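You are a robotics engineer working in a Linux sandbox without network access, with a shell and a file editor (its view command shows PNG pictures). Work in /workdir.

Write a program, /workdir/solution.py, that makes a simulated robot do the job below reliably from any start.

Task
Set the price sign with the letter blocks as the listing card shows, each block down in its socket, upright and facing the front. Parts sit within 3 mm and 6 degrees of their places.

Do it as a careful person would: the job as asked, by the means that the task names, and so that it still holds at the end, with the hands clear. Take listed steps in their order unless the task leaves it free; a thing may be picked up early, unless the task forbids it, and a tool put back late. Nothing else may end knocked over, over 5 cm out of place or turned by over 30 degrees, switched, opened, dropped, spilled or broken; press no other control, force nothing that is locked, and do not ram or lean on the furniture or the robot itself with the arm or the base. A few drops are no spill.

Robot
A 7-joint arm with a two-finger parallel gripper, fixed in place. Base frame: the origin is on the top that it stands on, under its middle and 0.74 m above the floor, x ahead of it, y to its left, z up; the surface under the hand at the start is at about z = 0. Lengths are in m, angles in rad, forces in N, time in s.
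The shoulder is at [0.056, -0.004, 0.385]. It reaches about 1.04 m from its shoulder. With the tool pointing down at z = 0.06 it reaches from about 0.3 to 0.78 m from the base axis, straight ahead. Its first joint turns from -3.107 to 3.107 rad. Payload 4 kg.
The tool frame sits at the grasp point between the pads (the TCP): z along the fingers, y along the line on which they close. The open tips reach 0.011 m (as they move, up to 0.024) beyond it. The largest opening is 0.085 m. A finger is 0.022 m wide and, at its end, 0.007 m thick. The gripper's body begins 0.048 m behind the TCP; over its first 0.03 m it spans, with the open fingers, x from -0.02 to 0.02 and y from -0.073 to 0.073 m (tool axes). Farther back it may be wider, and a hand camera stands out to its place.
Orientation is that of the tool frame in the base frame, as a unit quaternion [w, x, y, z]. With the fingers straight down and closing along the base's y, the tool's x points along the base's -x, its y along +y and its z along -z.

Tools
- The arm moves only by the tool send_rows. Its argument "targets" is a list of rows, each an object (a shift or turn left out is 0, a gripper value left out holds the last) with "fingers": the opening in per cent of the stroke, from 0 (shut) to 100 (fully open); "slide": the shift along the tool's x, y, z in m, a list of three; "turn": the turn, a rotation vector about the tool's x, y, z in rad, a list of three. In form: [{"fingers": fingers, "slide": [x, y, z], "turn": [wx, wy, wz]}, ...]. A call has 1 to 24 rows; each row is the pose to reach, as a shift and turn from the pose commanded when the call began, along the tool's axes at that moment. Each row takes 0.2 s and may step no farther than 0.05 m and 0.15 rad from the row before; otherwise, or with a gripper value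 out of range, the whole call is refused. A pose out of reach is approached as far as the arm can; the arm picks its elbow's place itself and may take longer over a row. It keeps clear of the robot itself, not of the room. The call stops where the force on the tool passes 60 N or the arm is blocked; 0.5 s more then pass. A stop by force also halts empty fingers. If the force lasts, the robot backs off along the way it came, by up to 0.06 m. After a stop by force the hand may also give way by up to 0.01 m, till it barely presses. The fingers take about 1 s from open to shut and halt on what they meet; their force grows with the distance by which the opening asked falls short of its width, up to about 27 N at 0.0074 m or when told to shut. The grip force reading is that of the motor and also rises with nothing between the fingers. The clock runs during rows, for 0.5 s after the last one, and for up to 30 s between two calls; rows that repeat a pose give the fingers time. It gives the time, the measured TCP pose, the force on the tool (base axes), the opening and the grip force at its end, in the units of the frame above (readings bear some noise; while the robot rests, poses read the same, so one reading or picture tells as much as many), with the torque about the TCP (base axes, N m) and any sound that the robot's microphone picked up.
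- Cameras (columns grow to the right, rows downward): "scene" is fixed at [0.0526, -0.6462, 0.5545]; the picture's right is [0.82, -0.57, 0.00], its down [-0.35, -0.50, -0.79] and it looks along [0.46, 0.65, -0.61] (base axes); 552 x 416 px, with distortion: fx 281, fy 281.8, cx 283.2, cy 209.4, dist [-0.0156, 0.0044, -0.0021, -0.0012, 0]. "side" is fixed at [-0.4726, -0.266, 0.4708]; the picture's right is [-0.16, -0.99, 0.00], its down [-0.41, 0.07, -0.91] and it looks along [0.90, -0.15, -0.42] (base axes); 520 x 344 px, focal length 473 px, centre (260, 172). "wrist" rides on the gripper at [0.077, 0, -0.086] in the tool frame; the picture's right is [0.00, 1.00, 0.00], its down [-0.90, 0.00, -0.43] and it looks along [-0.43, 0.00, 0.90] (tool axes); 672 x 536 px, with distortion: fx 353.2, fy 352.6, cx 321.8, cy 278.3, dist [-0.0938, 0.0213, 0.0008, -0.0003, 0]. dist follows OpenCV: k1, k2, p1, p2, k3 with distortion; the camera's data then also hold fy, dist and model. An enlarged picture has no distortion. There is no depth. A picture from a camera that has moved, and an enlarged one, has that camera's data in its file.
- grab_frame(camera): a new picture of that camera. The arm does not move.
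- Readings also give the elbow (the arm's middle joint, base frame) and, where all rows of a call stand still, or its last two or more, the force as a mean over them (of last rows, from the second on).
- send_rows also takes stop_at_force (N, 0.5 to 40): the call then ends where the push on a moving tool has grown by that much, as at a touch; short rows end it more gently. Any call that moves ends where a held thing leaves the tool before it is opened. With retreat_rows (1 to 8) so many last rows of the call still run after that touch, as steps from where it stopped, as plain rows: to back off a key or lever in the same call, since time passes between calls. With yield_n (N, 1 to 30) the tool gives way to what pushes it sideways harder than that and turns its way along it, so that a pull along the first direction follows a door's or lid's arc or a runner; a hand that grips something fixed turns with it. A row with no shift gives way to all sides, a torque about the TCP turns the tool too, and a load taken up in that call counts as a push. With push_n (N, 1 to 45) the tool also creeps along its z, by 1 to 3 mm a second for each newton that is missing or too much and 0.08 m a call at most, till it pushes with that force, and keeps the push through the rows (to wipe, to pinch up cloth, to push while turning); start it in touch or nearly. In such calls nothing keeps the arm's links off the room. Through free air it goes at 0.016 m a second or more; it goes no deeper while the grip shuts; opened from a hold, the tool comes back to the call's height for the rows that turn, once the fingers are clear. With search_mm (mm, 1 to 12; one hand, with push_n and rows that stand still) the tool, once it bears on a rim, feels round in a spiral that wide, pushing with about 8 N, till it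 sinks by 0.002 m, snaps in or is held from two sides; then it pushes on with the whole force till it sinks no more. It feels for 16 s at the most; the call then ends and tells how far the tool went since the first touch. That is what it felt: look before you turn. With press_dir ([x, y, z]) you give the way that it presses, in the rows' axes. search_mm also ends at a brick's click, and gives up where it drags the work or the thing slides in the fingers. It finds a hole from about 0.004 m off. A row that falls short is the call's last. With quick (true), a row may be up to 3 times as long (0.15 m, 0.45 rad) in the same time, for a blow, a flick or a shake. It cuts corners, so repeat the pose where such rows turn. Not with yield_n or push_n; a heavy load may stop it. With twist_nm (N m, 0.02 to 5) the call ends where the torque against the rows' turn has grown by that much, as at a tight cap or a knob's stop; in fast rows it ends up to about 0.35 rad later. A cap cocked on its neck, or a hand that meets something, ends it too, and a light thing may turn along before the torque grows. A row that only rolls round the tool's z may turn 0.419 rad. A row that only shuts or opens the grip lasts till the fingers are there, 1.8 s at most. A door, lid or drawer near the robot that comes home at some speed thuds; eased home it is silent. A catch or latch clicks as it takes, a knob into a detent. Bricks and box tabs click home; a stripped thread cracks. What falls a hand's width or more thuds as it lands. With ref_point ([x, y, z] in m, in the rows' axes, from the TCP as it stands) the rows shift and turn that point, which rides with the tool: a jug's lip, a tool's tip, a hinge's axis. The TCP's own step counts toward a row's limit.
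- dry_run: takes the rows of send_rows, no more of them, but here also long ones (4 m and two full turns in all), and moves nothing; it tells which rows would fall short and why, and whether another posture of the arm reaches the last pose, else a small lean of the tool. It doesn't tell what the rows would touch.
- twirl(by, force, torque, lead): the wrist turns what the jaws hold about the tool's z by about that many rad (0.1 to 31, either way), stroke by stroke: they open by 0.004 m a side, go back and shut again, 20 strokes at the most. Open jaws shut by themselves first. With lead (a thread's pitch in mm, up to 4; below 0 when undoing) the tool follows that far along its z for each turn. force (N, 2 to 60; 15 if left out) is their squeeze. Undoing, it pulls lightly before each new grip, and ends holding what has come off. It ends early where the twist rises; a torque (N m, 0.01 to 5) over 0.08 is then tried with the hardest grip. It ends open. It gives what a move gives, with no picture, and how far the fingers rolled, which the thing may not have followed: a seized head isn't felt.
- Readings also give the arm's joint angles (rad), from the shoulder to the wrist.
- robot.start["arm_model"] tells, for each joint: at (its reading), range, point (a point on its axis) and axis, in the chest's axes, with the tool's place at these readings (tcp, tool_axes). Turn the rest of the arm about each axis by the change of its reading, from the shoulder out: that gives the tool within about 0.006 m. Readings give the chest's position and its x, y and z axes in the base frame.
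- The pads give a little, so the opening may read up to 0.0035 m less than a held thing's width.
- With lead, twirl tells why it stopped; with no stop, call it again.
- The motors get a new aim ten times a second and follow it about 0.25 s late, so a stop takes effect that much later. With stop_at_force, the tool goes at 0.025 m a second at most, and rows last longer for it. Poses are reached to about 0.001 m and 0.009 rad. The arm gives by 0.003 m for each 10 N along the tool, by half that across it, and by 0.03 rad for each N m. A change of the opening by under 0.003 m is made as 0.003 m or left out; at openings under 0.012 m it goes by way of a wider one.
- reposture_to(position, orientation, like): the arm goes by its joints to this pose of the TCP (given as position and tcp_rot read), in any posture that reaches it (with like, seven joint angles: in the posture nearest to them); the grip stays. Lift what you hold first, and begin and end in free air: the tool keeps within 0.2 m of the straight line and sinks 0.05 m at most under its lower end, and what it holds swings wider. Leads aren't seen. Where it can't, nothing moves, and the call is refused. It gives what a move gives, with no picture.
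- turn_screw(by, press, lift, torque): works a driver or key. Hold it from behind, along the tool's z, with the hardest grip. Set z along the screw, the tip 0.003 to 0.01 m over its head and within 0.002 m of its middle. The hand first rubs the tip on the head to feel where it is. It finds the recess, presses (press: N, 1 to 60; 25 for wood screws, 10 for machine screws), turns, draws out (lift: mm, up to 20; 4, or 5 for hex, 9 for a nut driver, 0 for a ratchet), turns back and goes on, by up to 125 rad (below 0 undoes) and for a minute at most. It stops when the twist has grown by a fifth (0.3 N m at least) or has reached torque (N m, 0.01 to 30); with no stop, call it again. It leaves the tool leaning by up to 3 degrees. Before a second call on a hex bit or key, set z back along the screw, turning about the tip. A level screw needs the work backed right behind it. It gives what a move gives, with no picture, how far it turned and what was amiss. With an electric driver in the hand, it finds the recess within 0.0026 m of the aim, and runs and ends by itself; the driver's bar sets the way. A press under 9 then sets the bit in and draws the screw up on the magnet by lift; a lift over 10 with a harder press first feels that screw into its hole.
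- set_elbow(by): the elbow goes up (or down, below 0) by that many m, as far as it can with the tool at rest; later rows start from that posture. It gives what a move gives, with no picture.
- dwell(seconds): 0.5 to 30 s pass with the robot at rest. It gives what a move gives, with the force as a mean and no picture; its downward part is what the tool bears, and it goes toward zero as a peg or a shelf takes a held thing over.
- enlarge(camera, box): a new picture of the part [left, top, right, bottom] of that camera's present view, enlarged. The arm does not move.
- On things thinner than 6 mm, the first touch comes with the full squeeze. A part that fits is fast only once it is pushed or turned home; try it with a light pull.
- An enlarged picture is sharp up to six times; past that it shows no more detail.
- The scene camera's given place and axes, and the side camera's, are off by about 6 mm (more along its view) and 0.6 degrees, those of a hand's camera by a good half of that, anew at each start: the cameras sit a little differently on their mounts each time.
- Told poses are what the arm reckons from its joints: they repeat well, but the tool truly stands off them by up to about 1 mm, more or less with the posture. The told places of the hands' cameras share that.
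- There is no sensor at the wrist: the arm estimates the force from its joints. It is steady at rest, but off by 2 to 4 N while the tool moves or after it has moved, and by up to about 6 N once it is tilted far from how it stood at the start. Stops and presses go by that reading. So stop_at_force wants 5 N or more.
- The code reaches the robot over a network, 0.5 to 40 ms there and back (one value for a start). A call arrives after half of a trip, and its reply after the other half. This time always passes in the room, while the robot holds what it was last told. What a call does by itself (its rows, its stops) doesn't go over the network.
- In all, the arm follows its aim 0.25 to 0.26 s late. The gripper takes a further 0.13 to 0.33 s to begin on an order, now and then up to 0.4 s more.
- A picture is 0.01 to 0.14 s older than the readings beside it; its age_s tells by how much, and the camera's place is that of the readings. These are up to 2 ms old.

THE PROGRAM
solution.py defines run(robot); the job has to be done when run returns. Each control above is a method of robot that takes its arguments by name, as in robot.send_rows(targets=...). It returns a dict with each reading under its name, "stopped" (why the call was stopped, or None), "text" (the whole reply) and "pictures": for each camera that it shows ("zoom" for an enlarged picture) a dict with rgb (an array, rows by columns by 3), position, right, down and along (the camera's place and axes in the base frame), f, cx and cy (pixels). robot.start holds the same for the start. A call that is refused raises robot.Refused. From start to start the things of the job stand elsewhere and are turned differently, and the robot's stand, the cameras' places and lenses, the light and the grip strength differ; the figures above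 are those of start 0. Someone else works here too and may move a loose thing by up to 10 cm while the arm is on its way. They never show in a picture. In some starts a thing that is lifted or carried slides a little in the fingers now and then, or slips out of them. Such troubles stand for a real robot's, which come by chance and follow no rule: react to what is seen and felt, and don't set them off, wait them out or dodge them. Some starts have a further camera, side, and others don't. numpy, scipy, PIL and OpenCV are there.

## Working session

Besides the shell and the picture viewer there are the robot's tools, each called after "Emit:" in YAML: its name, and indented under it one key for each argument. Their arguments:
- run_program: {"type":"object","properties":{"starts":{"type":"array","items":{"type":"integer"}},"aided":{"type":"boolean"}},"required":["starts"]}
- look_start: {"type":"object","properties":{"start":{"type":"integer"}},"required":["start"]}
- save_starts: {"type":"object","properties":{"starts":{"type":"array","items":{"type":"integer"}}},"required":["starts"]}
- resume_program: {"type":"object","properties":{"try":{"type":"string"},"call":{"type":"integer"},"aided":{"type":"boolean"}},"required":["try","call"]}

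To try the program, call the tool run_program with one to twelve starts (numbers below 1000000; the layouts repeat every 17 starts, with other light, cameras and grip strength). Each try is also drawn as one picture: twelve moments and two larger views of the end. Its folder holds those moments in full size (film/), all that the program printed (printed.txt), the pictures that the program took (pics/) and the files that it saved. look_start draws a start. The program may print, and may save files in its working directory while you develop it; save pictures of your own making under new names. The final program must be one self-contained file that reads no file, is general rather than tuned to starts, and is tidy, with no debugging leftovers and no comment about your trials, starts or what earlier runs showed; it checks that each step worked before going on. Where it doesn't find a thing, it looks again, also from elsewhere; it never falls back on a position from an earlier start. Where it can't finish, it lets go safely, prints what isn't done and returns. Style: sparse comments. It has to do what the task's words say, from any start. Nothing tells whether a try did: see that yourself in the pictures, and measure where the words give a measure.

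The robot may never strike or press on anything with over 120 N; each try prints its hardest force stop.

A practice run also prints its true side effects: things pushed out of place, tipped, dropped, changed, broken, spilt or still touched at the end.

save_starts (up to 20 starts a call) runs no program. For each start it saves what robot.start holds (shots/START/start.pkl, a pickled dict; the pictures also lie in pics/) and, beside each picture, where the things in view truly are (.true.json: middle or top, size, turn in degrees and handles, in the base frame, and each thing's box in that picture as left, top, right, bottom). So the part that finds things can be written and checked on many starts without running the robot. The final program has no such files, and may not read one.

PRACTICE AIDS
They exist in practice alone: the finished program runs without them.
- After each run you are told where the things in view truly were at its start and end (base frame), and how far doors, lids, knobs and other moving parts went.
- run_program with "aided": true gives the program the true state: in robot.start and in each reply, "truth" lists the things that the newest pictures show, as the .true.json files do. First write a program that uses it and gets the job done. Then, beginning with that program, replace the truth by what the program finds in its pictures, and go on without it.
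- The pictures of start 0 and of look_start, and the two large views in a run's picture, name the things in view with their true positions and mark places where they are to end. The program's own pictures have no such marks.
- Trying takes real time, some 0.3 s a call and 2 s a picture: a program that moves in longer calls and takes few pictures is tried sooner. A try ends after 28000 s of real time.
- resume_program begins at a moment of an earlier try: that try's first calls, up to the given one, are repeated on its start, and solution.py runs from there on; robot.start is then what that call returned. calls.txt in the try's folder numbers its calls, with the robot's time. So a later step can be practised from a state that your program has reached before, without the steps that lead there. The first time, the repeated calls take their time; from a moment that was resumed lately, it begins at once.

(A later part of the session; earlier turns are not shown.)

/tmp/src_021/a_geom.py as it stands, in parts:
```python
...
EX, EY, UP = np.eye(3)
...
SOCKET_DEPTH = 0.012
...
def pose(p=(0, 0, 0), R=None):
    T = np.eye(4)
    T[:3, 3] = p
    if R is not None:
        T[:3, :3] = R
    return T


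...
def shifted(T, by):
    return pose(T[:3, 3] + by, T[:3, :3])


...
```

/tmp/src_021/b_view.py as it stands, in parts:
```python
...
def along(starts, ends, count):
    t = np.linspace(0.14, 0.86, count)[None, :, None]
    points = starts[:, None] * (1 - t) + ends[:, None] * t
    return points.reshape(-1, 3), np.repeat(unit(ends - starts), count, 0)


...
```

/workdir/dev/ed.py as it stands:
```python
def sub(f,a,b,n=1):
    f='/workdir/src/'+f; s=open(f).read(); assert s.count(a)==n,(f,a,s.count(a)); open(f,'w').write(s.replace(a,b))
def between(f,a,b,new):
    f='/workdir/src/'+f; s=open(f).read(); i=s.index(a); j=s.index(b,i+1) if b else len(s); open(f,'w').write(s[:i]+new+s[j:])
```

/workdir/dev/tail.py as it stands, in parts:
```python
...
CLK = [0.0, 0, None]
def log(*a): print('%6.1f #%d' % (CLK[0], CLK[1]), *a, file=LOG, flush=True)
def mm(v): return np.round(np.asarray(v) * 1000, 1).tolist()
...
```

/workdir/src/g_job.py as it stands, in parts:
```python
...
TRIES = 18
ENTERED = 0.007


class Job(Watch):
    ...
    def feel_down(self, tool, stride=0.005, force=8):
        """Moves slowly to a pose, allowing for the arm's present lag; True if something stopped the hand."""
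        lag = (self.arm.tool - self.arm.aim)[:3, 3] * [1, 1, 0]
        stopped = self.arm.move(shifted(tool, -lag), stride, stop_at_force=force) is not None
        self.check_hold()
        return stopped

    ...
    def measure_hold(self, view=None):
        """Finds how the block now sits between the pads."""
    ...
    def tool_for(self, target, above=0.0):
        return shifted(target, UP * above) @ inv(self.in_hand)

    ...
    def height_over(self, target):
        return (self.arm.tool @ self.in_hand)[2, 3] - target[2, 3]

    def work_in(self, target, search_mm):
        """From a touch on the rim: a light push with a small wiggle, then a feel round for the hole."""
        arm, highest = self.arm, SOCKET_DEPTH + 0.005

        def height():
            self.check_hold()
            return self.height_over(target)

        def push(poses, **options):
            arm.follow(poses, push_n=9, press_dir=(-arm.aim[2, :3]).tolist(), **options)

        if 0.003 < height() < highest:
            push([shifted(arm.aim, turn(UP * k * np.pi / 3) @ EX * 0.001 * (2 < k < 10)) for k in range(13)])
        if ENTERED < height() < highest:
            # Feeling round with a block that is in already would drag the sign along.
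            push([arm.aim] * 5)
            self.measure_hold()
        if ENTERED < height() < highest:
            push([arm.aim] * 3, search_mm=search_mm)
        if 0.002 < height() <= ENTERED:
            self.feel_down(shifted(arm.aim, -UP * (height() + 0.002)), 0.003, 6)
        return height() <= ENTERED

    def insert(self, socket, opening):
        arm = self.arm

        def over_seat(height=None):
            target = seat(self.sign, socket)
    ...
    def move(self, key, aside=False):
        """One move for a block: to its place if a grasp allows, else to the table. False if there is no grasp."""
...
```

View /workdir/view/m.png

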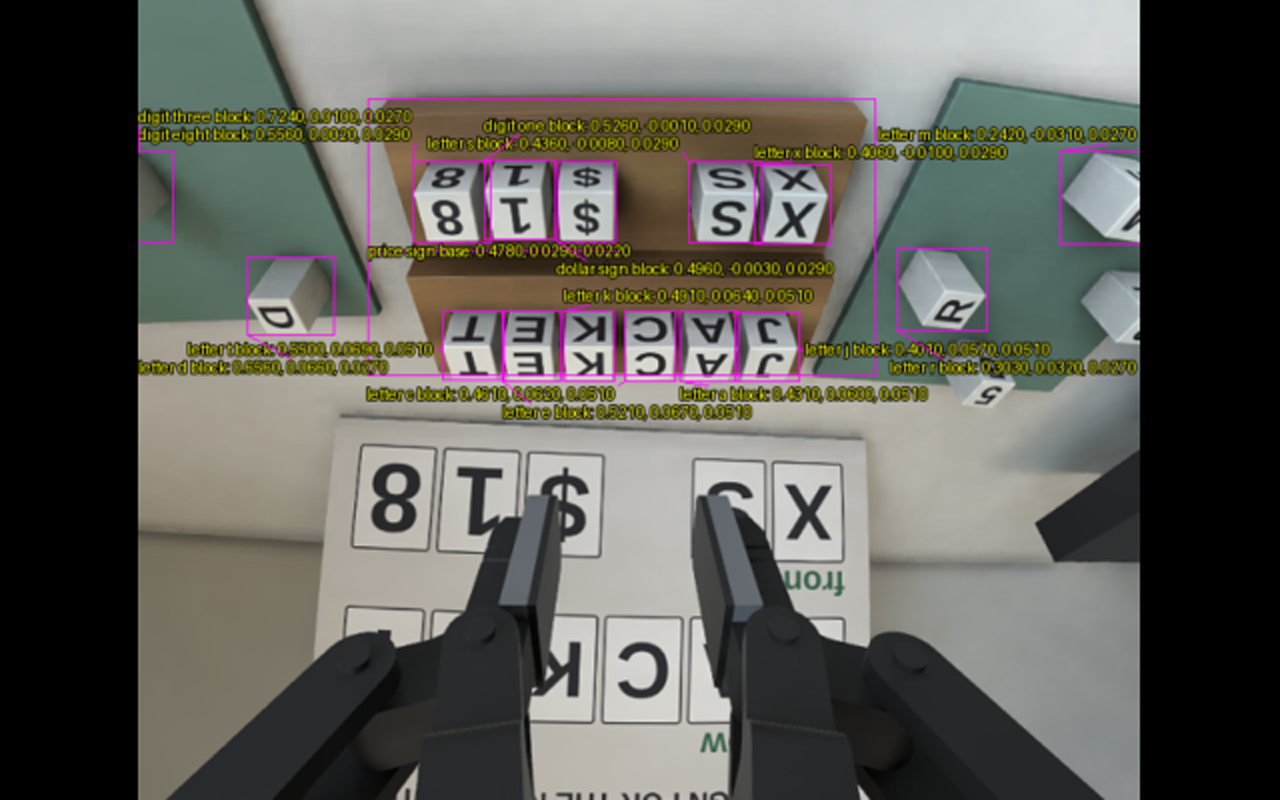

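View /workdir/start0/pics/000_wrist.png

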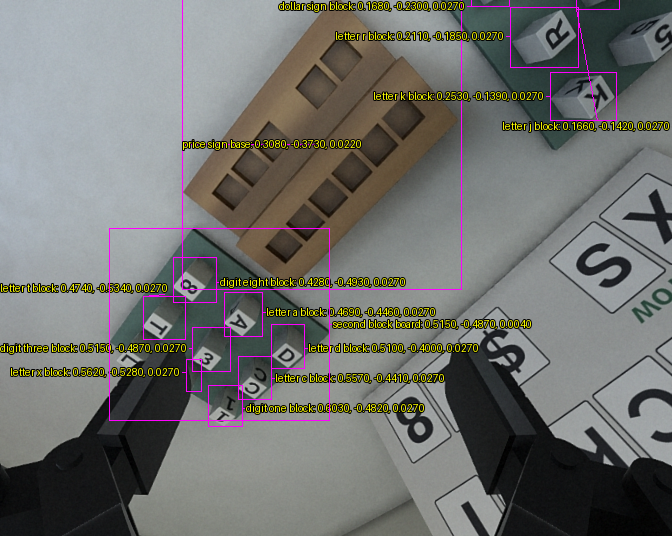

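```bash
cd /workdir; PYTHONPATH=dev python3 - <<'EOF'
from ed import *
sub('g_job.py','''"""From a touch on the rim: a light push with a small wiggle, then a feel round for the hole."""''','''"""From a touch on the rim: a light push with a small wiggle, taps close by, then a feel round for the hole."""''')
sub('g_job.py','''            # Feeling round with a block that is in already would drag the sign along.
            push([arm.aim] * 5)
            self.measure_hold()
        if ENTERED < height() < highest:
            push([arm.aim] * 3, search_mm=search_mm)
''','''            push([arm.aim] * 5)
            self.measure_hold()
        for x, y in TAPS:
            if ENTERED < height() < highest:
                beside = target @ pose([x, y, 0])
                arm.move(shifted(arm.aim, UP * 0.004))
                self.feel_down(self.tool_for(beside, SOCKET_DEPTH + 0.003), 0.002)
                self.feel_down(self.tool_for(beside, -0.003), 0.003, 6)
        # Feeling round comes last, as it may drag the sign along.
        if ENTERED < height() < highest:
            push([arm.aim] * 3, search_mm=search_mm)
''')
sub('g_job.py','''ENTERED = 0.007
''','''ENTERED = 0.007
TAPS = 0.0015 * np.array([(0, 1), (0, -1), (1, 0), (-1, 0), (1, 1), (-1, -1), (1, -1), (-1, 1)])
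''')
EOF
cat > dev/tail_aim.py <<'EOF'

import random
AIM = dict(rnd=random.Random(5), err={})
_ta = Job.take_aim
def take_aim(self, socket):
    r = _ta(self, socket)
    if socket not in AIM['err']:
        a = AIM['rnd'].uniform(0, 6.283); AIM['err'][socket] = AIM['rnd'].uniform(0.0012, 0.0022) * np.array([np.cos(a), np.sin(a), 0])
        log('AIMERR', mm(AIM['err'][socket]))
    AIM['now'] = AIM['err'][socket]
    return r
_tf = Job.tool_for
Job.tool_for = lambda self, target, above=0.0: _tf(self, target @ pose(AIM.get('now', np.zeros(3))), above)
_wi = Job.work_in
def work_in(self, target, s):
    n = CLK[1]; h = self.height_over(target); r = _wi(self, target, s); log('WORK', round(h * 1e3, 1), 'calls', CLK[1] - n, r, round(self.height_over(target) * 1e3, 1)); return r
Job.work_in = work_in
EOF
awk 'length>120' src/*.py; dev/mk.sh dev/tail.py dev/tail_aim.py
```

```text
2089 solution.py
```

Emit:
run_program:
  starts: [210,215,204]
  aided: true

```text
start 210: the program ran to its end; ended at 420 s after 285 calls; force stops 0; side effects: none; picture: runs/027_start210/film.png
truly, at the start (base frame, m): price sign base middle [0.48, 0.022, 0.022], turned 0.0 degrees; letter j block middle [0.241, 0.031, 0.027], turned 5.0 degrees; letter a block middle [0.662, 0.004, 0.027], turned 4.0 degrees; letter c block middle [0.718, 0.072, 0.027], turned -84.0 degrees; letter k block middle [0.302, 0.094, 0.027], turned 2.0 degrees; letter e block middle [0.18, -0.032, 0.027], turned -90.0 degrees; letter t block middle [0.73, -0.051, 0.027], turned 6.0 degrees; letter x block middle [0.786, 0.016, 0.027], turned 4.0 degrees; letter s block middle [0.178, 0.092, 0.027], turned -1.0 degrees; dollar sign block middle [0.304, -0.03, 0.027], turned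 -90.0 degrees; digit one block middle [0.78, 0.078, 0.027], turned -86.0 degrees; digit eight block middle [0.668, -0.057, 0.027], turned 4.0 degrees; letter d block middle [0.656, 0.066, 0.027], turned 94.0 degrees; digit three block middle [0.724, 0.01, 0.027], turned 98.0 degrees; listing card middle [0.47, 0.297, 0.133], turned 1.0 degrees; second block board middle [0.724, 0.01, 0.004], turned 6.0 degrees
truly, at the end (base frame, m): price sign base middle [0.48, 0.022, 0.022], turned 0.0 degrees; letter j block middle [0.405, 0.055, 0.051], turned 0.0 degrees; letter a block middle [0.435, 0.055, 0.051], turned 0.0 degrees; letter c block middle [0.465, 0.055, 0.051], turned 2.0 degrees; letter k block middle [0.495, 0.055, 0.051], turned 0.0 degrees; letter e block middle [0.525, 0.056, 0.051], turned 0.0 degrees; letter t block middle [0.555, 0.057, 0.051], turned 0.0 degrees; letter x block middle [0.406, -0.013, 0.029], turned 1.0 degrees; letter s block middle [0.436, -0.012, 0.029], turned 0.0 degrees; dollar sign block middle [0.496, -0.012, 0.029], turned 0.0 degrees; digit one block middle [0.526, -0.012, 0.029], turned 1.0 degrees; digit eight block middle [0.556, -0.011, 0.029], turned 0.0 degrees; letter r block middle [0.303, 0.032, 0.027], turned -91.0 degrees; letter d block middle [0.656, 0.066, 0.027], turned 94.0 degrees; letter m block middle [0.242, -0.031, 0.027], turned -1.0 degrees; digit three block middle [0.724, 0.01, 0.027], turned 98.0 degrees
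Looking again: the arm stopped on its way (stopped in row 3: the held thing left the tool; the commanded pose is now the measured one).
The sign is set as the card shows.

start 215: the program ran to its end; ended at 383 s after 260 calls; force stops 0; side effects: none; picture: runs/027_start215/film.png
truly, at the start (base frame, m): price sign base middle [0.483, -0.036, 0.022], turned -6.0 degrees; letter j block middle [0.239, 0.018, 0.027], turned 5.0 degrees; letter a block middle [0.653, 0.018, 0.027], turned 3.0 degrees; letter c block middle [0.71, 0.085, 0.027], turned -85.0 degrees; letter k block middle [0.299, 0.081, 0.027], turned 3.0 degrees; letter e block middle [0.178, -0.046, 0.027], turned -89.0 degrees; letter t block middle [0.72, -0.039, 0.027], turned 5.0 degrees; letter x block middle [0.777, 0.028, 0.027], turned 3.0 degrees; letter s block middle [0.175, 0.078, 0.027], turned -1.0 degrees; dollar sign block middle [0.302, -0.043, 0.027], turned -90.0 degrees; digit one block middle [0.772, 0.09, 0.027], turned -87.0 degrees; digit eight block middle [0.658, -0.044, 0.027], turned 3.0 degrees; listing card middle [0.511, 0.316, 0.133], turned 3.0 degrees; digit five block middle [0.237, 0.08, 0.027], turned -1.0 degrees
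truly, at the end (base frame, m): price sign base middle [0.483, -0.036, 0.022], turned -6.0 degrees; letter j block middle [0.412, 0.005, 0.051], turned -6.0 degrees; letter a block middle [0.442, 0.002, 0.051], turned -6.0 degrees; letter c block middle [0.472, -0.001, 0.051], turned -5.0 degrees; letter k block middle [0.501, -0.004, 0.051], turned -6.0 degrees; letter e block middle [0.531, -0.008, 0.051], turned -6.0 degrees; letter t block middle [0.561, -0.011, 0.051], turned -5.0 degrees; letter x block middle [0.405, -0.062, 0.029], turned -6.0 degrees; letter s block middle [0.435, -0.066, 0.029], turned -6.0 degrees; dollar sign block middle [0.494, -0.072, 0.029], turned -6.0 degrees; digit one block middle [0.524, -0.075, 0.029], turned -7.0 degrees; digit eight block middle [0.554, -0.078, 0.029], turned -6.0 degrees; letter r block middle [0.301, 0.019, 0.027], turned -90.0 degrees; letter d block middle [0.648, 0.08, 0.027], turned 93.0 degrees; letter m block middle [0.24, -0.044, 0.027], turned -1.0 degrees; digit three block middle [0.715, 0.023, 0.027], turned 97.0 degrees
The sign is set as the card shows.

start 204: the program ran to its end; ended at 397 s after 276 calls; force stops 0; side effects: none; picture: runs/027_start204/film.png
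truly, at the start (base frame, m): price sign base middle [0.308, -0.373, 0.022], turned -42.0 degrees; letter j block middle [0.166, -0.142, 0.027], turned -39.0 degrees; letter a block middle [0.469, -0.446, 0.027], turned -43.0 degrees; letter c block middle [0.557, -0.441, 0.027], turned -131.0 degrees; letter k block middle [0.253, -0.139, 0.027], turned -42.0 degrees; letter e block middle [0.078, -0.145, 0.027], turned -133.0 degrees; letter t block middle [0.474, -0.534, 0.027], turned -41.0 degrees; letter x block middle [0.562, -0.528, 0.027], turned -43.0 degrees; letter s block middle [0.163, -0.055, 0.027], turned -45.0 degrees; dollar sign block middle [0.168, -0.23, 0.027], turned -134.0 degrees; digit one block middle [0.603, -0.482, 0.027], turned -133.0 degrees; digit eight block middle [0.428, -0.493, 0.027], turned -43.0 degrees; listing card middle [0.515, -0.102, 0.133], turned -39.0 degrees; letter d block middle [0.51, -0.4, 0.027], turned 47.0 degrees; digit three block middle [0.515, -0.487, 0.027], turned 51.0 degrees; letter r block middle [0.211, -0.185, 0.027], turned -135.0 degrees
truly, at the end (base frame, m): price sign base middle [0.308, -0.373, 0.022], turned -42.0 degrees; letter j block middle [0.275, -0.298, 0.051], turned -42.0 degrees; letter a block middle [0.298, -0.318, 0.051], turned -42.0 degrees; letter c block middle [0.32, -0.338, 0.051], turned -42.0 degrees; letter k block middle [0.342, -0.358, 0.051], turned -42.0 degrees; letter e block middle [0.364, -0.378, 0.051], turned -42.0 degrees; letter t block middle [0.387, -0.399, 0.051], turned -41.0 degrees; letter x block middle [0.23, -0.349, 0.029], turned -42.0 degrees; letter s block middle [0.252, -0.369, 0.029], turned -42.0 degrees; dollar sign block middle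 [0.297, -0.408, 0.029], turned -42.0 degrees; digit one block middle [0.319, -0.429, 0.029], turned -43.0 degrees; digit eight block middle [0.341, -0.449, 0.029], turned -42.0 degrees; letter r block middle [0.211, -0.185, 0.027], turned -135.0 degrees; letter d block middle [0.51, -0.4, 0.027], turned 47.0 degrees; digit three block middle [0.515, -0.487, 0.027], turned 51.0 degrees; letter m block middle [0.123, -0.188, 0.027], turned -45.0 degrees
Looking again: the fingers met something.
Looking again: the block is no longer where it was.
The sign is set as the card shows.
```

```bash
cd /workdir; for d in runs/027_*; do echo == $d; grep -E "AIMERR|WORK|PUSH [0-9]" $d/log.txt | cut -d' ' -f2- | sed 's/^ *//' | awk '/AIMERR/{e=$0; sub(/.*AIMERR/,"",e); next} {sub(/.*#[0-9]+ /,""); print e, $0}'; done; grep -B3 -A12 "fingers met" runs/027_start204/log.txt | cut -c1-200 | grep -v note_sp
```

```text
== runs/027_start204
 WORK 0.1 calls 0 True 0.1
 WORK 10.6 calls 1 True 0.1
 WORK 11.5 calls 2 True 0.3
 WORK 0.3 calls 0 True 0.3
 WORK -0.2 calls 0 True -0.2
 WORK 0.4 calls 0 True 0.4
 WORK -0.3 calls 0 True -0.3
 WORK 0.9 calls 0 True 0.9
 WORK 11.1 calls 1 True 0.1
 WORK -0.6 calls 0 True -0.6
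 WORK 0.1 calls 0 True 0.1
== runs/027_start210
 WORK 1.3 calls 0 True 1.3
 WORK 12.0 calls 9 True -0.0
 WORK -0.0 calls 0 True -0.0
 WORK 0.4 calls 0 True 0.4
 WORK 11.2 calls 1 True 0.3
 WORK 0.5 calls 0 True 0.5
 WORK -0.5 calls 0 True -0.5
 WORK 0.2 calls 0 True 0.2
 WORK -0.0 calls 0 True -0.0
 WORK 0.5 calls 0 True 0.5
 WORK 0.8 calls 0 True 0.8
== runs/027_start215
 WORK -0.2 calls 0 True -0.2
 WORK 1.0 calls 0 True 1.0
 WORK 0.2 calls 0 True 0.2
 WORK -0.0 calls 0 True -0.0
 WORK 1.5 calls 0 True 1.5
 WORK 10.9 calls 15 True -0.8
 WORK -0.1 calls 0 True -0.1
 WORK 11.8 calls 2 True 0.7
 WORK 11.2 calls 2 True -0.1
 WORK 1.1 calls 0 True 1.1
 WORK 0.3 calls 0 True 0.3
  88.8 #59 pick J to [276, -297, 51] up c1.05 tilt 22>23 roll 8>9 w24
  94.8 #61 observe [166.0, -142.5, 27.0] gone [] new ?~(125,-103,27)0.70
  98.2 #63 STOP 5: touch F [0.5, 0.7, 1.3] [176.0, -151.4, 70.8]
  98.2 #63 STUCK step the fingers met something
  99.7 #65 pick S to [253, -368, 29] up c1.82 tilt 30>30 roll -8>14 w24
 107.3 #70   pre [3.5, 0.4, 25.2] true [4.6, 0.6, 24.6] up [-503.2, 2.4, -864.2]
 113.6 #74   hold d [0.0, 0.0, 0.1] rot [1.0, 0.0, 1.6]  ('err', [-0.6, -0.5, 0.5], 0, 'true', [4.1, 0.5, 24.7])
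 116.8 #76   hold d [0.0, -0.0, -0.1] rot [1.5, -0.0, 0.4]  ('err', [-0.6, -0.7, 0.3], 0, 'true', [4.1, 0.7, 24.9])
 120.9 #79 STOP 4: touch F [0.7, 1.2, 0.7] [259.2, -374.4, 63.2]
 124.0 #80 PUSH None [259.2, -374.7, 52.7] [-1.7, 3.4, 7.7]
 124.0 #80 WORK 10.6 calls 1 True 0.1
 124.0 #80 release off [-0.1, -0.3, 0.1]
 127.2 #84 pick X to [230, -348, 29] up c0.85 tilt 7>7 roll 4>24 w24
 135.9 #89   pre [-1.4, -0.7, 23.8] true [-1.8, -0.2, 24.3] up [132.3, 3.9, -991.2]
```

```bash
cd /workdir && ls && ls src dev && cat dev/mk.sh && wc -l src/*.py
```

```text
__pycache__
dev
log.txt
pics
runs
shots
solution.py
src
start0
view
dev:
baseview.py
card0.py
ed.py
exp1.py
exp2.py
fit0.py
handview.py
lean_dbg.py
lg.sh
lib0.py
m.py
mk.sh
mont.py
ov.py
ovh.py
plate.py
replay.py
res.py
t_agree.py
t_agree2.py
t_cal.py
t_col.py
t_ghost.py
t_ghost2.py
t_held.py
t_held2.py
t_hem.py
t_lean.py
t_pale.py
t_plan.py
t_read.py
t_read2.py
t_rot.py
t_rot2.py
t_sign.py
t_stop.py
tail.py
tail_aim.py
tail_cams.py
tail_drop.py
tail_move.py
tail_seed.py
tail_track.py
track.py
truth.py

src:
a_geom.py
b_view.py
bb_read.py
c_arm.py
d_eyes.py
e_plan.py
f_watch.py
g_job.py
#!/bin/bash
cd /workdir; cat src/*.py "$@" > solution.py; python3 -m py_compile solution.py && wc -l solution.py
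  202 src/a_geom.py
  245 src/b_view.py
  447 src/bb_read.py
  139 src/c_arm.py
  121 src/d_eyes.py
  126 src/e_plan.py
  268 src/f_watch.py
  393 src/g_job.py
 1941 total
```

```bash
cd /workdir && cat src/g_job.py
```

```text
# ---------------------------------------------------------------- the job

TRIES = 18
ENTERED = 0.007
TAPS = 0.0015 * np.array([(0, 1), (0, -1), (1, 0), (-1, 0), (1, 1), (-1, -1), (1, -1), (-1, 1)])


class Job(Watch):
    def __init__(self, robot):
        super().__init__(robot)
        self.troubles = (Stuck, robot.Refused, ValueError, cv2.error)
        self.tries = Counter()
        self.setbacks = Counter()
        self.falls = []
        self.width = 0.0
        self.glyph_print = None

    def holds(self):
        return self.held is not None and abs(self.arm.opening - self.width) < 0.005

    def check_hold(self):
        if self.held is not None and not self.holds():
            raise Stuck("the block slipped out")

    def feel_down(self, tool, stride=0.005, force=8):
        """Moves slowly to a pose, allowing for the arm's present lag; True if something stopped the hand."""
        lag = (self.arm.tool - self.arm.aim)[:3, 3] * [1, 1, 0]
        stopped = self.arm.move(shifted(tool, -lag), stride, stop_at_force=force) is not None
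        self.check_hold()
        return stopped

    def pick(self, block, plan):
        arm, grasp = self.arm, plan.grasp
        self.travel(backed_off(plan.pick.tool), plan.pick.opening)
        if arm.twisted():
            self.straighten()
            self.travel(backed_off(plan.pick.tool), plan.pick.opening)
        self.observe(block.T[:3, 3], 0.06)
        self.drop_phantoms()
        tool = block.T @ grasp.pose
        distance, angle = apart(tool, plan.pick.tool)
        if block not in self.blocks or distance > 0.006 or angle > 0.15:
            raise Stuck("the block is no longer where it was")
        if sweep_gap(self.load(plan.pick.opening), tool, -tool[:3, 2] * HOVER, self.obstacles(block)) < 0:
            raise Stuck("something is in the fingers' way")
        self.go(arm.line(arm.aim, backed_off(tool, 0.03), 0.02))
        if self.feel_down(tool) and apart(arm.tool, tool)[0] > 0.003:
            block.shunned.append(tool)
            raise Stuck("the fingers met something")
        view = self.snap(corners(block.T, BLOCK + 0.012))
        T, share = fit_block(view, block.T, self.solids(block), (0.002, 0.0015, 0.001), NEARLY_STILL)
        if share is not None and share < HARDLY:
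            self.blocks.remove(block)
            raise Stuck("the block is not between the fingers")
        self.glyph_print = take_print(view, T)
        # Closing centres the block and squares it to the pads.
        in_hand = inv(grasp.pose)
        in_hand[[0, 2], 3] = (inv(arm.tool) @ T)[[0, 2], 3]
        arm.grip(0)
        self.held, self.in_hand, self.width = block, in_hand, grasp.width
        self.blocks.remove(block)
        if not self.holds():
            block.shunned.append(tool)
            raise Stuck("the fingers missed the block")
        self.go(arm.line(arm.aim, shifted(arm.aim, plan.lift), 0.015))

    def measure_hold(self, view=None):
        """Finds how the block now sits between the pads."""
        if self.glyph_print:
            tool = self.arm.tool
            view = view or self.snap(corners(tool @ self.in_hand, BLOCK + 0.012))
            T, match = follow_print(view, tool @ self.in_hand, tool[:3, :3], *self.glyph_print)
            if match > 0.7:
                self.in_hand = inv(tool) @ T

    def tool_for(self, target, above=0.0):
        return shifted(target, UP * above) @ inv(self.in_hand)

    def take_aim(self, socket):
        """Measures the held block and the sign in one picture; False if the sign has been moved."""
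        target = seat(self.sign, socket)
        view = self.snap(np.concatenate([corners(self.arm.tool @ self.in_hand, BLOCK + 0.012),
                                         corners(shifted(target, -UP * 0.007), [0.06, 0.06, 0])]))
        self.measure_hold(view)
        view.hand = placed(self.load(), self.arm.tool)
        return self.sign_stayed(view)

    def fits_at(self, target, opening):
        tool, obstacles = self.tool_for(target), self.obstacles()
        hand = joined([hand_boxes(self.width), hand_boxes(opening)])
        return (self.arm.reaches(tool) and sweep_gap(hand_boxes(self.width), tool, UP * 0.05, obstacles) > 0.0005
                and sweep_gap(hand, tool, -tool[:3, 2] * HOVER, obstacles) > 0.0005)

    def height_over(self, target):
        return (self.arm.tool @ self.in_hand)[2, 3] - target[2, 3]

    def work_in(self, target, search_mm):
        """From a touch on the rim: a light push with a small wiggle, taps close by, then a feel round for the hole."""
        arm, highest = self.arm, SOCKET_DEPTH + 0.005

        def height():
            self.check_hold()
            return self.height_over(target)

        def push(poses, **options):
            arm.follow(poses, push_n=9, press_dir=(-arm.aim[2, :3]).tolist(), **options)

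        if 0.003 < height() < highest:
            push([shifted(arm.aim, turn(UP * k * np.pi / 3) @ EX * 0.001 * (2 < k < 10)) for k in range(13)])
        if ENTERED < height() < highest:
            push([arm.aim] * 5)
            self.measure_hold()
        for x, y in TAPS:
            if ENTERED < height() < highest:
                beside = target @ pose([x, y, 0])
                arm.move(shifted(arm.aim, UP * 0.004))
                self.feel_down(self.tool_for(beside, SOCKET_DEPTH + 0.003), 0.002)
                self.feel_down(self.tool_for(beside, -0.003), 0.003, 6)
        # Feeling round comes last, as it may drag the sign along.
        if ENTERED < height() < highest:
            push([arm.aim] * 3, search_mm=search_mm)
        if 0.002 < height() <= ENTERED:
            self.feel_down(shifted(arm.aim, -UP * (height() + 0.002)), 0.003, 6)
        return height() <= ENTERED

    def insert(self, socket, opening):
        arm = self.arm

        def over_seat(height=None):
            target = seat(self.sign, socket)
            return self.tool_for(target, CARRY - underside(target) if height is None else height)

        for search_mm in (4, 5, 6, 7):
            self.travel(over_seat())
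            if not self.take_aim(socket):
                self.find_sign_again()
                continue
            if not self.fits_at(seat(self.sign, socket), opening):
                break
            if apart(arm.aim, over_seat())[0] > 0.002:
                self.go(arm.line(arm.aim, over_seat(), 0.01))
            if not self.feel_down(over_seat(SOCKET_DEPTH + 0.009)) and self.take_aim(socket):
                for above in (0.005, 0.003):
                    self.feel_down(over_seat(SOCKET_DEPTH + above), 0.002)
                self.feel_down(over_seat(-0.003), 0.003, 6)
                if self.work_in(seat(self.sign, socket), search_mm):
                    return self.release(seat(self.sign, socket), opening, socket)
            self.go(arm.line(arm.aim, shifted(arm.aim, UP * (over_seat()[2, 3] - arm.aim[2, 3])), 0.01))
        self.tries[socket] += TRIES // 4
        raise Stuck("the block did not go into its socket")

    def set_down(self, target, opening):
        self.travel(self.tool_for(target, CARRY - underside(target)))
        self.measure_hold()
        if not self.fits_at(target, opening):
            raise Stuck("the block has shifted in the fingers")
        if not self.feel_down(self.tool_for(target, 0.008)):
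            self.feel_down(self.tool_for(target, -0.004), 0.003, 6)
        if self.height_over(target) > 0.006:
            self.go(self.arm.line(self.arm.aim, shifted(self.arm.aim, UP * 0.04), 0.01))
            raise Stuck("something lies where the block was to go")
        self.release(target, opening)

    def release(self, target, opening, socket=None):
        block, self.held = self.held, None
        block.T, block.socket, block.sights, block.shunned, block.examined = target, socket, [], [], set()
        self.arm.grip(opening)
        self.blocks.append(block)
        self.go(self.arm.line(self.arm.aim, self.arm.into_reach(backed_off(self.arm.aim)), 0.015))
        self.observe(target[:3, 3], 0.05)

    def withdraw(self):
        """Takes the hand up and away from whatever it is near."""
        arm = self.arm
        rise = 0.12 - arm.aim[2, 3]
        if rise > 0.01:
            ways = [UP * rise, -arm.aim[:3, 2] * rise / max(-arm.aim[2, 2], 0.5)]
            if self.held is None:
                ways.reverse()
            gaps = [sweep_gap(self.load(), shifted(arm.aim, way / 4), way * 0.75, self.obstacles()) for way in ways]
            way = ways[np.argmax(np.round(gaps, 3))]
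            arm.follow([arm.into_reach(T) for T in arm.line(arm.aim, shifted(arm.aim, way), 0.015)])

    def put_aside(self):
        """Sets the held block on the bare table in whichever way the grip allows."""
        opening = self.width + 0.009
        options = [(self.tool_for(T)[2, 2] + 0.1 * abs(self.arm.roll(self.tool_for(T))) - upright(T), T)
                   for T in resting_poses(self.free_spot(), heading(self.sign)) if self.fits_at(T, opening)]
        if not options:
            raise Stuck("the block can't be set down")
        self.set_down(min(options, key=lambda o: o[0])[1], opening)

    def recover(self):
        """Frees the hand after a step went wrong."""
        for _ in range(3):
            try:
                if self.held is not None and not self.holds():
                    place, lost, self.held = self.arm.tool[:3, 3], self.held, None
                    self.last_seen.update({key: place for key in self.glyphs if lost.shows(key)})
                    self.falls.append(place)
                    self.arm.grip(max(self.arm.opening + 0.008, 0.03))
                self.withdraw()
                if self.held is not None:
                    self.put_aside()
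                return
            except self.troubles:
                pass
        if self.held is not None:
            self.held = None
            self.feel_down(shifted(self.arm.aim, -UP * self.arm.aim[2, 3]), force=6)
            self.arm.grip(self.width + 0.012)
            self.withdraw()

    def reachable(self, plan):
        arm, pick, put = self.arm, plan.pick.tool, plan.put.tool
        over_put = shifted(put, UP * (CARRY - underside(plan.target)))
        poses = [backed_off(pick), pick, shifted(pick, plan.lift), over_put, put]
        legs = [[arm.into_reach(T) for T in arm.line(A, B)] for A, B in itertools.pairwise(poses)]
        way = self.route(poses[0], plan.pick.opening)
        return way and arm.can_follow(way, *legs)

    def direct_plan(self, key, block, more=NOTHING, start=None):
        """The way from where a block is, or from `start`, to where it belongs."""
        start, goal = block.T if start is None else start, self.goal(key)
        others = self.block_boxes(block)
        shifts = itertools.product((0, -0.012, 0.012) if key in self.homes else (0,), repeat=2)
        targets = [(goal @ pose([x, y, 0]), 50 * np.hypot(x, y)) for x, y in shifts]
        targets = [t for t in targets if sweep_gap(block_box(t[0]), np.eye(4), UP * 0.05, others) > 0.002]
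        if not upright(start) and key in SOCKETS:
            return None
        return best_plan(self.arm, block, start, targets, joined([self.obstacles(block), more]), key in SOCKETS)

    def stopover_plan(self, key, block, spot):
        """A move to a spot on the bare table that takes a block a step further."""
        poses = list(resting_poses(spot, heading(self.sign)))

        def cheapest(start, targets):
            return best_plan(self.arm, block, start, targets, self.obstacles(block), False)

        if not block.sure:
            return cheapest(block.T, [(T, 0) for T in poses])
        in_the_way = self.on_sign(block) or not upright(block.T)
        standing = [(T, onward.cost if onward else 6) for T in filter(upright, poses)
                    if (onward := self.direct_plan(key, block, start=T)) or in_the_way]
        plan = cheapest(block.T, standing)
        if plan or not in_the_way:
            return plan
        # Whether a lying block can be stood up depends only on where its top points.
        lying = [T for T in poses if not upright(T)]
        onward = [cheapest(T, standing) for T in lying[:HEADINGS]]
        return cheapest(block.T, [(T, p.cost if p else 15) for T, p in zip(lying, itertools.cycle(onward))])

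    def urgency(self, key, keys):
        """How much harder a block gets once its neighbours are in; fallen and unclear blocks come first."""
        block = self.block_for(key)
        if not upright(block.T) or self.on_sign(block) or not block.sure or key in self.homes:
            return 10 + (key in SOCKETS)
        neighbours = joined(block_box(self.goal(other)) for other in keys if other != key)
        now, later = (self.direct_plan(key, block, more) for more in (NOTHING, neighbours))
        if now is None:
            return -1
        return min(later.cost if later else 9, 5) - now.cost + 0.1 * (key[0] == "front")

    def move(self, key, aside=False):
        """One move for a block: to its place if a grasp allows, else to the table. False if there is no grasp."""
        block, spot = self.block_for(key), None
        for _ in range(6):
            plan = self.direct_plan(key, block) if block.sure and not aside else None
            to_socket = plan is not None and key in SOCKETS
            if plan is None:
                spot = self.free_spot() if spot is None else spot
                plan = self.stopover_plan(key, block, spot)
            if plan is None:
                break
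            if self.reachable(plan):
                self.setbacks.clear()
                self.unsearched.clear()
                self.pick(block, plan)
                if to_socket:
                    self.insert(key, plan.put.opening)
                else:
                    self.set_down(plan.target, plan.put.opening)
                return True
            block.shunned.append(plan.pick.tool)
        block.shunned = []
        return False

    def hindrances(self, block):
        """The keys of the fewest neighbours that keep the hand from a block."""
        near = {key: other for key in sorted(self.glyphs, key=self.is_set)
                if (other := self.block_for(key)) not in (None, block) and apart(other.T, block.T)[0] < 0.1}
        for keys in (keys for count in range(3) for keys in itertools.combinations(near, count)):
            if best_plan(self.arm, block, block.T, [(block.T, 0)], self.obstacles(block, *map(near.get, keys)), False):
                yield from keys
                if len(keys) != 1:
                    return

    def handle(self, key):
        block = self.block_for(key)
        if not block.sure and key not in block.examined:
            return self.examine(block, key)
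        self.setbacks[key] += 1
        self.straighten()
        if self.move(key):
            return
        for other in self.hindrances(block):
            self.tries[other] += 1
            if self.tries[other] < TRIES // 2 and self.move(other, aside=self.is_set(other)):
                return
        self.look_over(block.T[:3, 3], turn(UP * 2.4 * self.tries[key]) @ [0.5, 0, 1])
        raise Stuck("no grasp for the block")

    def inspect(self):
        """Reads the sign from the front, as a customer would, and looks over the boards if something fell."""
        for board in self.boards if self.falls else ():
            self.look_over(board[:3], self.toward(0, -0.3))
        if self.go_look(self.sign[:3, 3] + UP * 0.05, 0.26, self.toward(0, -0.7), heading(self.sign) - np.pi / 2):
            view = self.observe(self.sign[:3, 3], 0.11)
            for block in filter(self.on_sign, self.blocks):
                fresh = Block(block.T)
                fresh.read(view, self.solids(block), self.glyphs)
                if fresh.sure:
                    block.T, block.scores, block.sure = fresh.T, fresh.scores, True

    def undone(self):
        for key in self.homes:
            block = self.block_for(key)
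            # A spare block that somebody else has shifted stays where it is.
            if block and block.sure and upright(block.T) and not self.falls and not self.tries[key]:
                self.homes[key] = block.T
        return [key for key in self.glyphs if not self.is_set(key)]

    def seek(self, key):
        found = self.search(key)
        if key in SOCKETS or self.falls:
            self.tries[key] += 1 if found else TRIES // 2
        elif not found:
            # With nothing fallen, a spare block that is gone is not the robot's doing.
            del self.glyphs[key], self.homes[key]

    def step(self, keys):
        for key in keys:
            if self.block_for(key) is None:
                return self.seek(key)
        if not self.falls:
            self.note_spares()
        self.drop_phantoms()
        key = max(keys, key=lambda k: self.urgency(k, keys) - 20 * self.setbacks[k])
        self.tries[key] += 1
        self.handle(key)

    def begin(self):
        for tries_left in (2, 1, 0):
            try:
                self.find_sign()
                self.read_listing()
                return self.survey()
            except self.troubles:
                if not tries_left:
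                    raise
                self.blocks = []

    def work(self):
        self.begin()
        inspected = False
        for _ in range(TRIES * len(SOCKETS)):
            try:
                keys = [key for key in self.undone() if self.tries[key] < TRIES]
                if keys:
                    inspected = False
                    self.step(keys)
                elif inspected:
                    return
                else:
                    self.inspect()
                    inspected = True
            except self.troubles as trouble:
                print(f"Looking again: {trouble}.")
                self.recover()


def run(robot):
    job = Job(robot)
    try:
        job.work()
    except job.troubles as trouble:
        print(f"Stopped: {trouble}.")
    job.recover()
    undone = job.undone() if job.glyphs else SOCKETS
    for row, place in undone:
        print("Not done: a spare block is not back." if row == "spare" else f"Not done: {row} row, place {place + 1}.")
    if not undone:
        print("The sign is set as the card shows.")
```

```bash
cd /workdir && cat dev/tail.py dev/tail_drop.py dev/tail_seed.py && dev/mk.sh dev/tail.py dev/tail_drop.py dev/tail_seed.py
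```

```text
# ---- development harness
import pickle, time, traceback
LOG = open('log.txt', 'w')
TXT = dict(zip(SOCKETS, 'JACKETXS$18'))
CLK = [0.0, 0, None]
def log(*a): print('%6.1f #%d' % (CLK[0], CLK[1]), *a, file=LOG, flush=True)
def mm(v): return np.round(np.asarray(v) * 1000, 1).tolist()
TXT.update({('spare', k): 'abcdefghijklmnopqrstuvwxyz'[(k - 11) % 26] for k in range(40)})
def bname(b): return ''.join(TXT[s] for s in TXT if b.shows(s)) or '?'
class Spy:
    def __init__(s, r): s.r = r; s.Refused = r.Refused; s.start = r.start
    def __getattr__(s, k):
        def f(**kw):
            try: r = getattr(s.r, k)(**kw)
            except s.r.Refused as e: log('REFUSED', k, str(e)[:200]); raise
            CLK[1] += 1; CLK[0] = r.get('clock', CLK[0])
            if r.get('truth') and r.get('pictures'): CLK[2] = r['truth']
            if k == 'dry_run':
                if 'fall short' in r['text']: log('DRY', r['text'][:260].replace('\n', ' '))
                return r
            if r.get('stopped'): log('STOP', r['stopped'].replace('stopped in row ', '').replace('the force on the tool changed by as much as was asked', 'touch').split(';')[0], 'F', r.get('wrist_force'), mm(r['position']))
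            for l in r['text'].split('\n'):
                if 'hardest' in l or 'sound' in l or 'heard' in l: log('TEXT', l[:150])
            if 'push_n' in kw: log('PUSH', kw.get('search_mm'), mm(r['position']), r.get('wrist_force'))
            q = r.get('joint angles')
            if q and (abs(q[2]) > 1.45 or abs(q[6]) > 2.9 or abs(q[4]) > 2): log('JOINTS', q)
            return r
        return f
def traced(cls, name, before=None, after=None):
    f = getattr(cls, name)
    def g(self, *a, **k):
        if before: log(name, before(self, *a, **k))
        try: r = f(self, *a, **k)
        except Stuck as e:
            if name in ('step', 'inspect', 'survey', 'put_aside'): log('STUCK', name, e)
            raise
        if after: log(name, '->', after(self, r, *a, **k))
        return r
    setattr(cls, name, g)
def true_near(p):
    if not CLK[2]: return None
    return min((t for t in CLK[2] if t['name'].endswith('block')), key=lambda t: norm(p - t['centre']), default=None)
def keep(job, name, view, **kw):
    pickle.dump(dict(pic=view.picture, mount=job.mount.copy(), hand=view.hand, tool=job.arm.tool, sign=job.sign, truth=CLK[2], glyphs=job.glyphs,
                     blocks=[b.T for b in job.blocks], **kw), open(f'{CLK[1]:03d}_{name}.pkl', 'wb'))
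_obs = Watch.observe
def observe(self, centre, half):
    old = list(self.blocks); oldT = [b.T for b in old]
    v = _obs(self, centre, half)
    gone = [b for b in old if b not in self.blocks]; new = [b for b in self.blocks if b not in old]
    if gone or new:
        log('observe', mm(centre), 'gone', [(bname(b), mm(b.T[:3, 3])) for b in gone], 'new',
            ' '.join('%s%s%s(%.0f,%.0f,%.0f)%.2f' % (bname(b), '' if b.sure else '~', '' if abs(b.T[2, 2]) > .9 else '_', *b.T[:3, 3] * 1e3, max(b.scores.values(), default=0)) for b in new))
    if gone or new or half > 0.1: keep(self, 'obs', v, centre=centre, half=half, before=oldT)
    return v
Watch.observe = observe
_mh = Job.measure_hold
def measure_hold(self, view=None):
    view = view or self.snap(corners(self.arm.tool @ self.in_hand, BLOCK + 0.012))
    old = self.in_hand; _mh(self, view); d = self.in_hand[:3, 3] - old[:3, 3]
    rot = turn_vector(self.in_hand[:3, :3] @ old[:3, :3].T); T = self.arm.tool @ self.in_hand; t = true_near(T[:3, 3])
    log('  hold d', mm(d), 'rot', mm(rot), 'SAME' if self.in_hand is old else '', '' if t is None else ('err', mm((T[:3, 3] - t['centre']) @ self.arm.tool[:3, :3]), t['tilt'], 'true', mm(carry(inv(self.arm.tool), t['centre']))))
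    if self.in_hand is old or norm(d) > 0.002 or norm(rot) > 0.05: keep(self, 'hold', view, held=old, found=self.in_hand, gp=self.glyph_print)
Job.measure_hold = measure_hold
_ex = Watch.examine
def examine(self, b, k):
    n = CLK[1]; was = bname(b); _ex(self, b, k)
    if CLK[1] > n: log('examine', TXT[k], was, mm(b.T[:3, 3]), '->', bname(b), b.sure, round(max(b.scores.values(), default=0), 2), b in self.blocks)
Watch.examine = examine
_fb = fit_block
def fit_block(view, T, blockers, reaches=(0.002, 0.001), freedom=LEVEL):
    if freedom is NEARLY_STILL and KEEP: keep(JOB[0], 'pre', view, T=T, blockers=blockers)
    return _fb(view, T, blockers, reaches, freedom)
KEEP = False
_tp = take_print
JOB = [None]
def take_print(view, T):
    t = true_near(T[:3, 3]); tool = JOB[0].arm.tool
    if t is not None: log('  pre', mm(carry(inv(tool), T[:3, 3])), 'true', mm(carry(inv(tool), t['centre'])), 'up', mm(tool[2, :3]))
    return _tp(view, T)
_ji = Job.__init__
def ji(self, robot): JOB[0] = self; _ji(self, robot)
Job.__init__ = ji
_ss = Watch.sign_stayed
def sign_stayed(self, view):
    old = self.sign
    if KEEP and self.held is not None: keep(self, 'aim', view, filled=[b.socket for b in self.blocks if b.socket], held=self.in_hand)
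    r = _ss(self, view)
    if not r or apart(old, self.sign)[0] > 0.0012: log('  sign', r, mm(self.sign[:3, 3] - old[:3, 3]), mm(heading(self.sign) - heading(old)))
    if not r: keep(self, 'sign', view)
    return r
Watch.sign_stayed = sign_stayed
traced(Job, 'step'); traced(Job, 'survey'); traced(Job, 'inspect', lambda s: ''); traced(Job, 'put_aside', lambda s: '')
traced(Watch, 'find_sign', None, lambda s, r: (mm(s.sign[:3, 3]), round(np.degrees(heading(s.sign)), 1), mm(s.mount[:3, 3])))
traced(Watch, 'find_sign_again', lambda s: '', lambda s, r: (mm(s.sign[:3, 3]), round(np.degrees(heading(s.sign)), 1)))
traced(Watch, 'search', lambda s, k: TXT[k], lambda s, r, k: r)
traced(Watch, 'examine', None, None)
traced(Watch, 'note_spares', None, lambda s, r: [(TXT[k], np.round(T[:2, 3] * 1e3).tolist()) for k, T in s.homes.items()])
traced(Watch, 'free_spot', None, lambda s, r: mm(r))
traced(Job, 'pick', lambda s, b, p: '%s %s c%.2f tilt %.0f>%.0f roll %.0f>%.0f w%.0f' % (bname(b), 'to %s %s' % (np.round(p.target[:3, 3] * 1e3).astype(int).tolist(), 'up' if upright(p.target) else 'LYING'), p.cost, np.degrees(np.arccos(-p.pick.tool[2, 2])), np.degrees(np.arccos(-p.put.tool[2, 2])), np.degrees(s.arm.roll(p.pick.tool)), np.degrees(s.arm.roll(p.put.tool)), p.grasp.width * 1e3))
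traced(Job, 'release', lambda s, T, o, k=None: 'off %s' % mm(((s.arm.tool @ s.in_hand)[:3, 3] - T[:3, 3]) @ s.sign[:3, :3]))
_run = run
def run(robot):
    t = time.time()
    try: _run(Spy(robot))
    except Exception: log(traceback.format_exc()); raise
    finally: log('END real %.0f' % (time.time() - t))
LIMIT = [1700]
_st = Job.step
def step(self, keys):
    if CLK[0] > LIMIT[0]: log('TIME LIMIT'); self.tries.update({k: 99 for k in keys}); return
    return _st(self, keys)
Job.step = step
_lb = leaning_block
def leaning_block(views, centre, half, solids, explained):
    T = _lb(views, centre, half, solids, explained)
    if T is not None:
        t = true_near(T[:3, 3]); log('  leaning', mm(T[:3, 3]), 'tilt', round(np.degrees(np.arccos(abs(T[2, 2])))), t and (t['name'], mm(T[:3, 3] - t['centre']), t['tilt']))
    return T
traced(Watch, "comb", lambda s, p, t, **k: (np.round(p[:2] * 1e3).tolist(), t, k))
_hi = Job.hindrances
def hindrances(self, b):
    for k in _hi(self, b): log('hindrance', TXT[k]); yield k
Job.hindrances = hindrances
_str = Room.straighten
def straighten(self):
    if not self.arm.twisted(): return
    q = self.arm.state['joint angles']; _str(self); log('STRAIGHTEN', q, '->', self.arm.state['joint angles'])
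Room.straighten = straighten

import random
DROP = dict(n=0, rows=None, held=None, rnd=None, p=0.4, most=4, seed=1)
_fo = Arm.follow
def follow(self, poses, opening=None, **o):
    job = JOB[0]; D = DROP
    if D['rnd'] is None: D['rnd'] = random.Random(int(abs(self.robot.start['position'][0]) * 1e4) + D['seed'])
    if job.held is None: D['held'] = None
    elif D['held'] is not job.held:
        D['held'] = job.held
        D['rows'] = D['rnd'].randint(4, 24) if D['n'] < D['most'] and D['rnd'].random() < D['p'] else None
    if job.held is not None and D['rows'] is not None and opening is None and 'push_n' not in o:
        if D['rows'] < len(poses):
            k = D['rows']; D['rows'] = None; D['n'] += 1
            if k > 12: _fo(self, poses[:k - 6], **o); poses = poses[k - 6:]; k = 6
            part = poses[:k + 3]; rows = self.rows(part)
            for r in rows[k:]: r['fingers'] = percent(job.width + 0.004)
            self.state = self.robot.send_rows(targets=rows); self.aim = part[-1]
            _fo(self, [self.aim], job.width + 0.004)
            _fo(self, [self.aim], 0)
            log('DROP', bname(job.held), mm(self.tool[:3, 3]), self.opening)
            if self.opening < 0.01: return 'dropped'
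            return _fo(self, poses[k + 3:], **o)
        D['rows'] -= len(poses)
    return _fo(self, poses, opening, **o)
Arm.follow = follow
DROP.update(p=0.4, most=4, seed=11)
2099 solution.py
```

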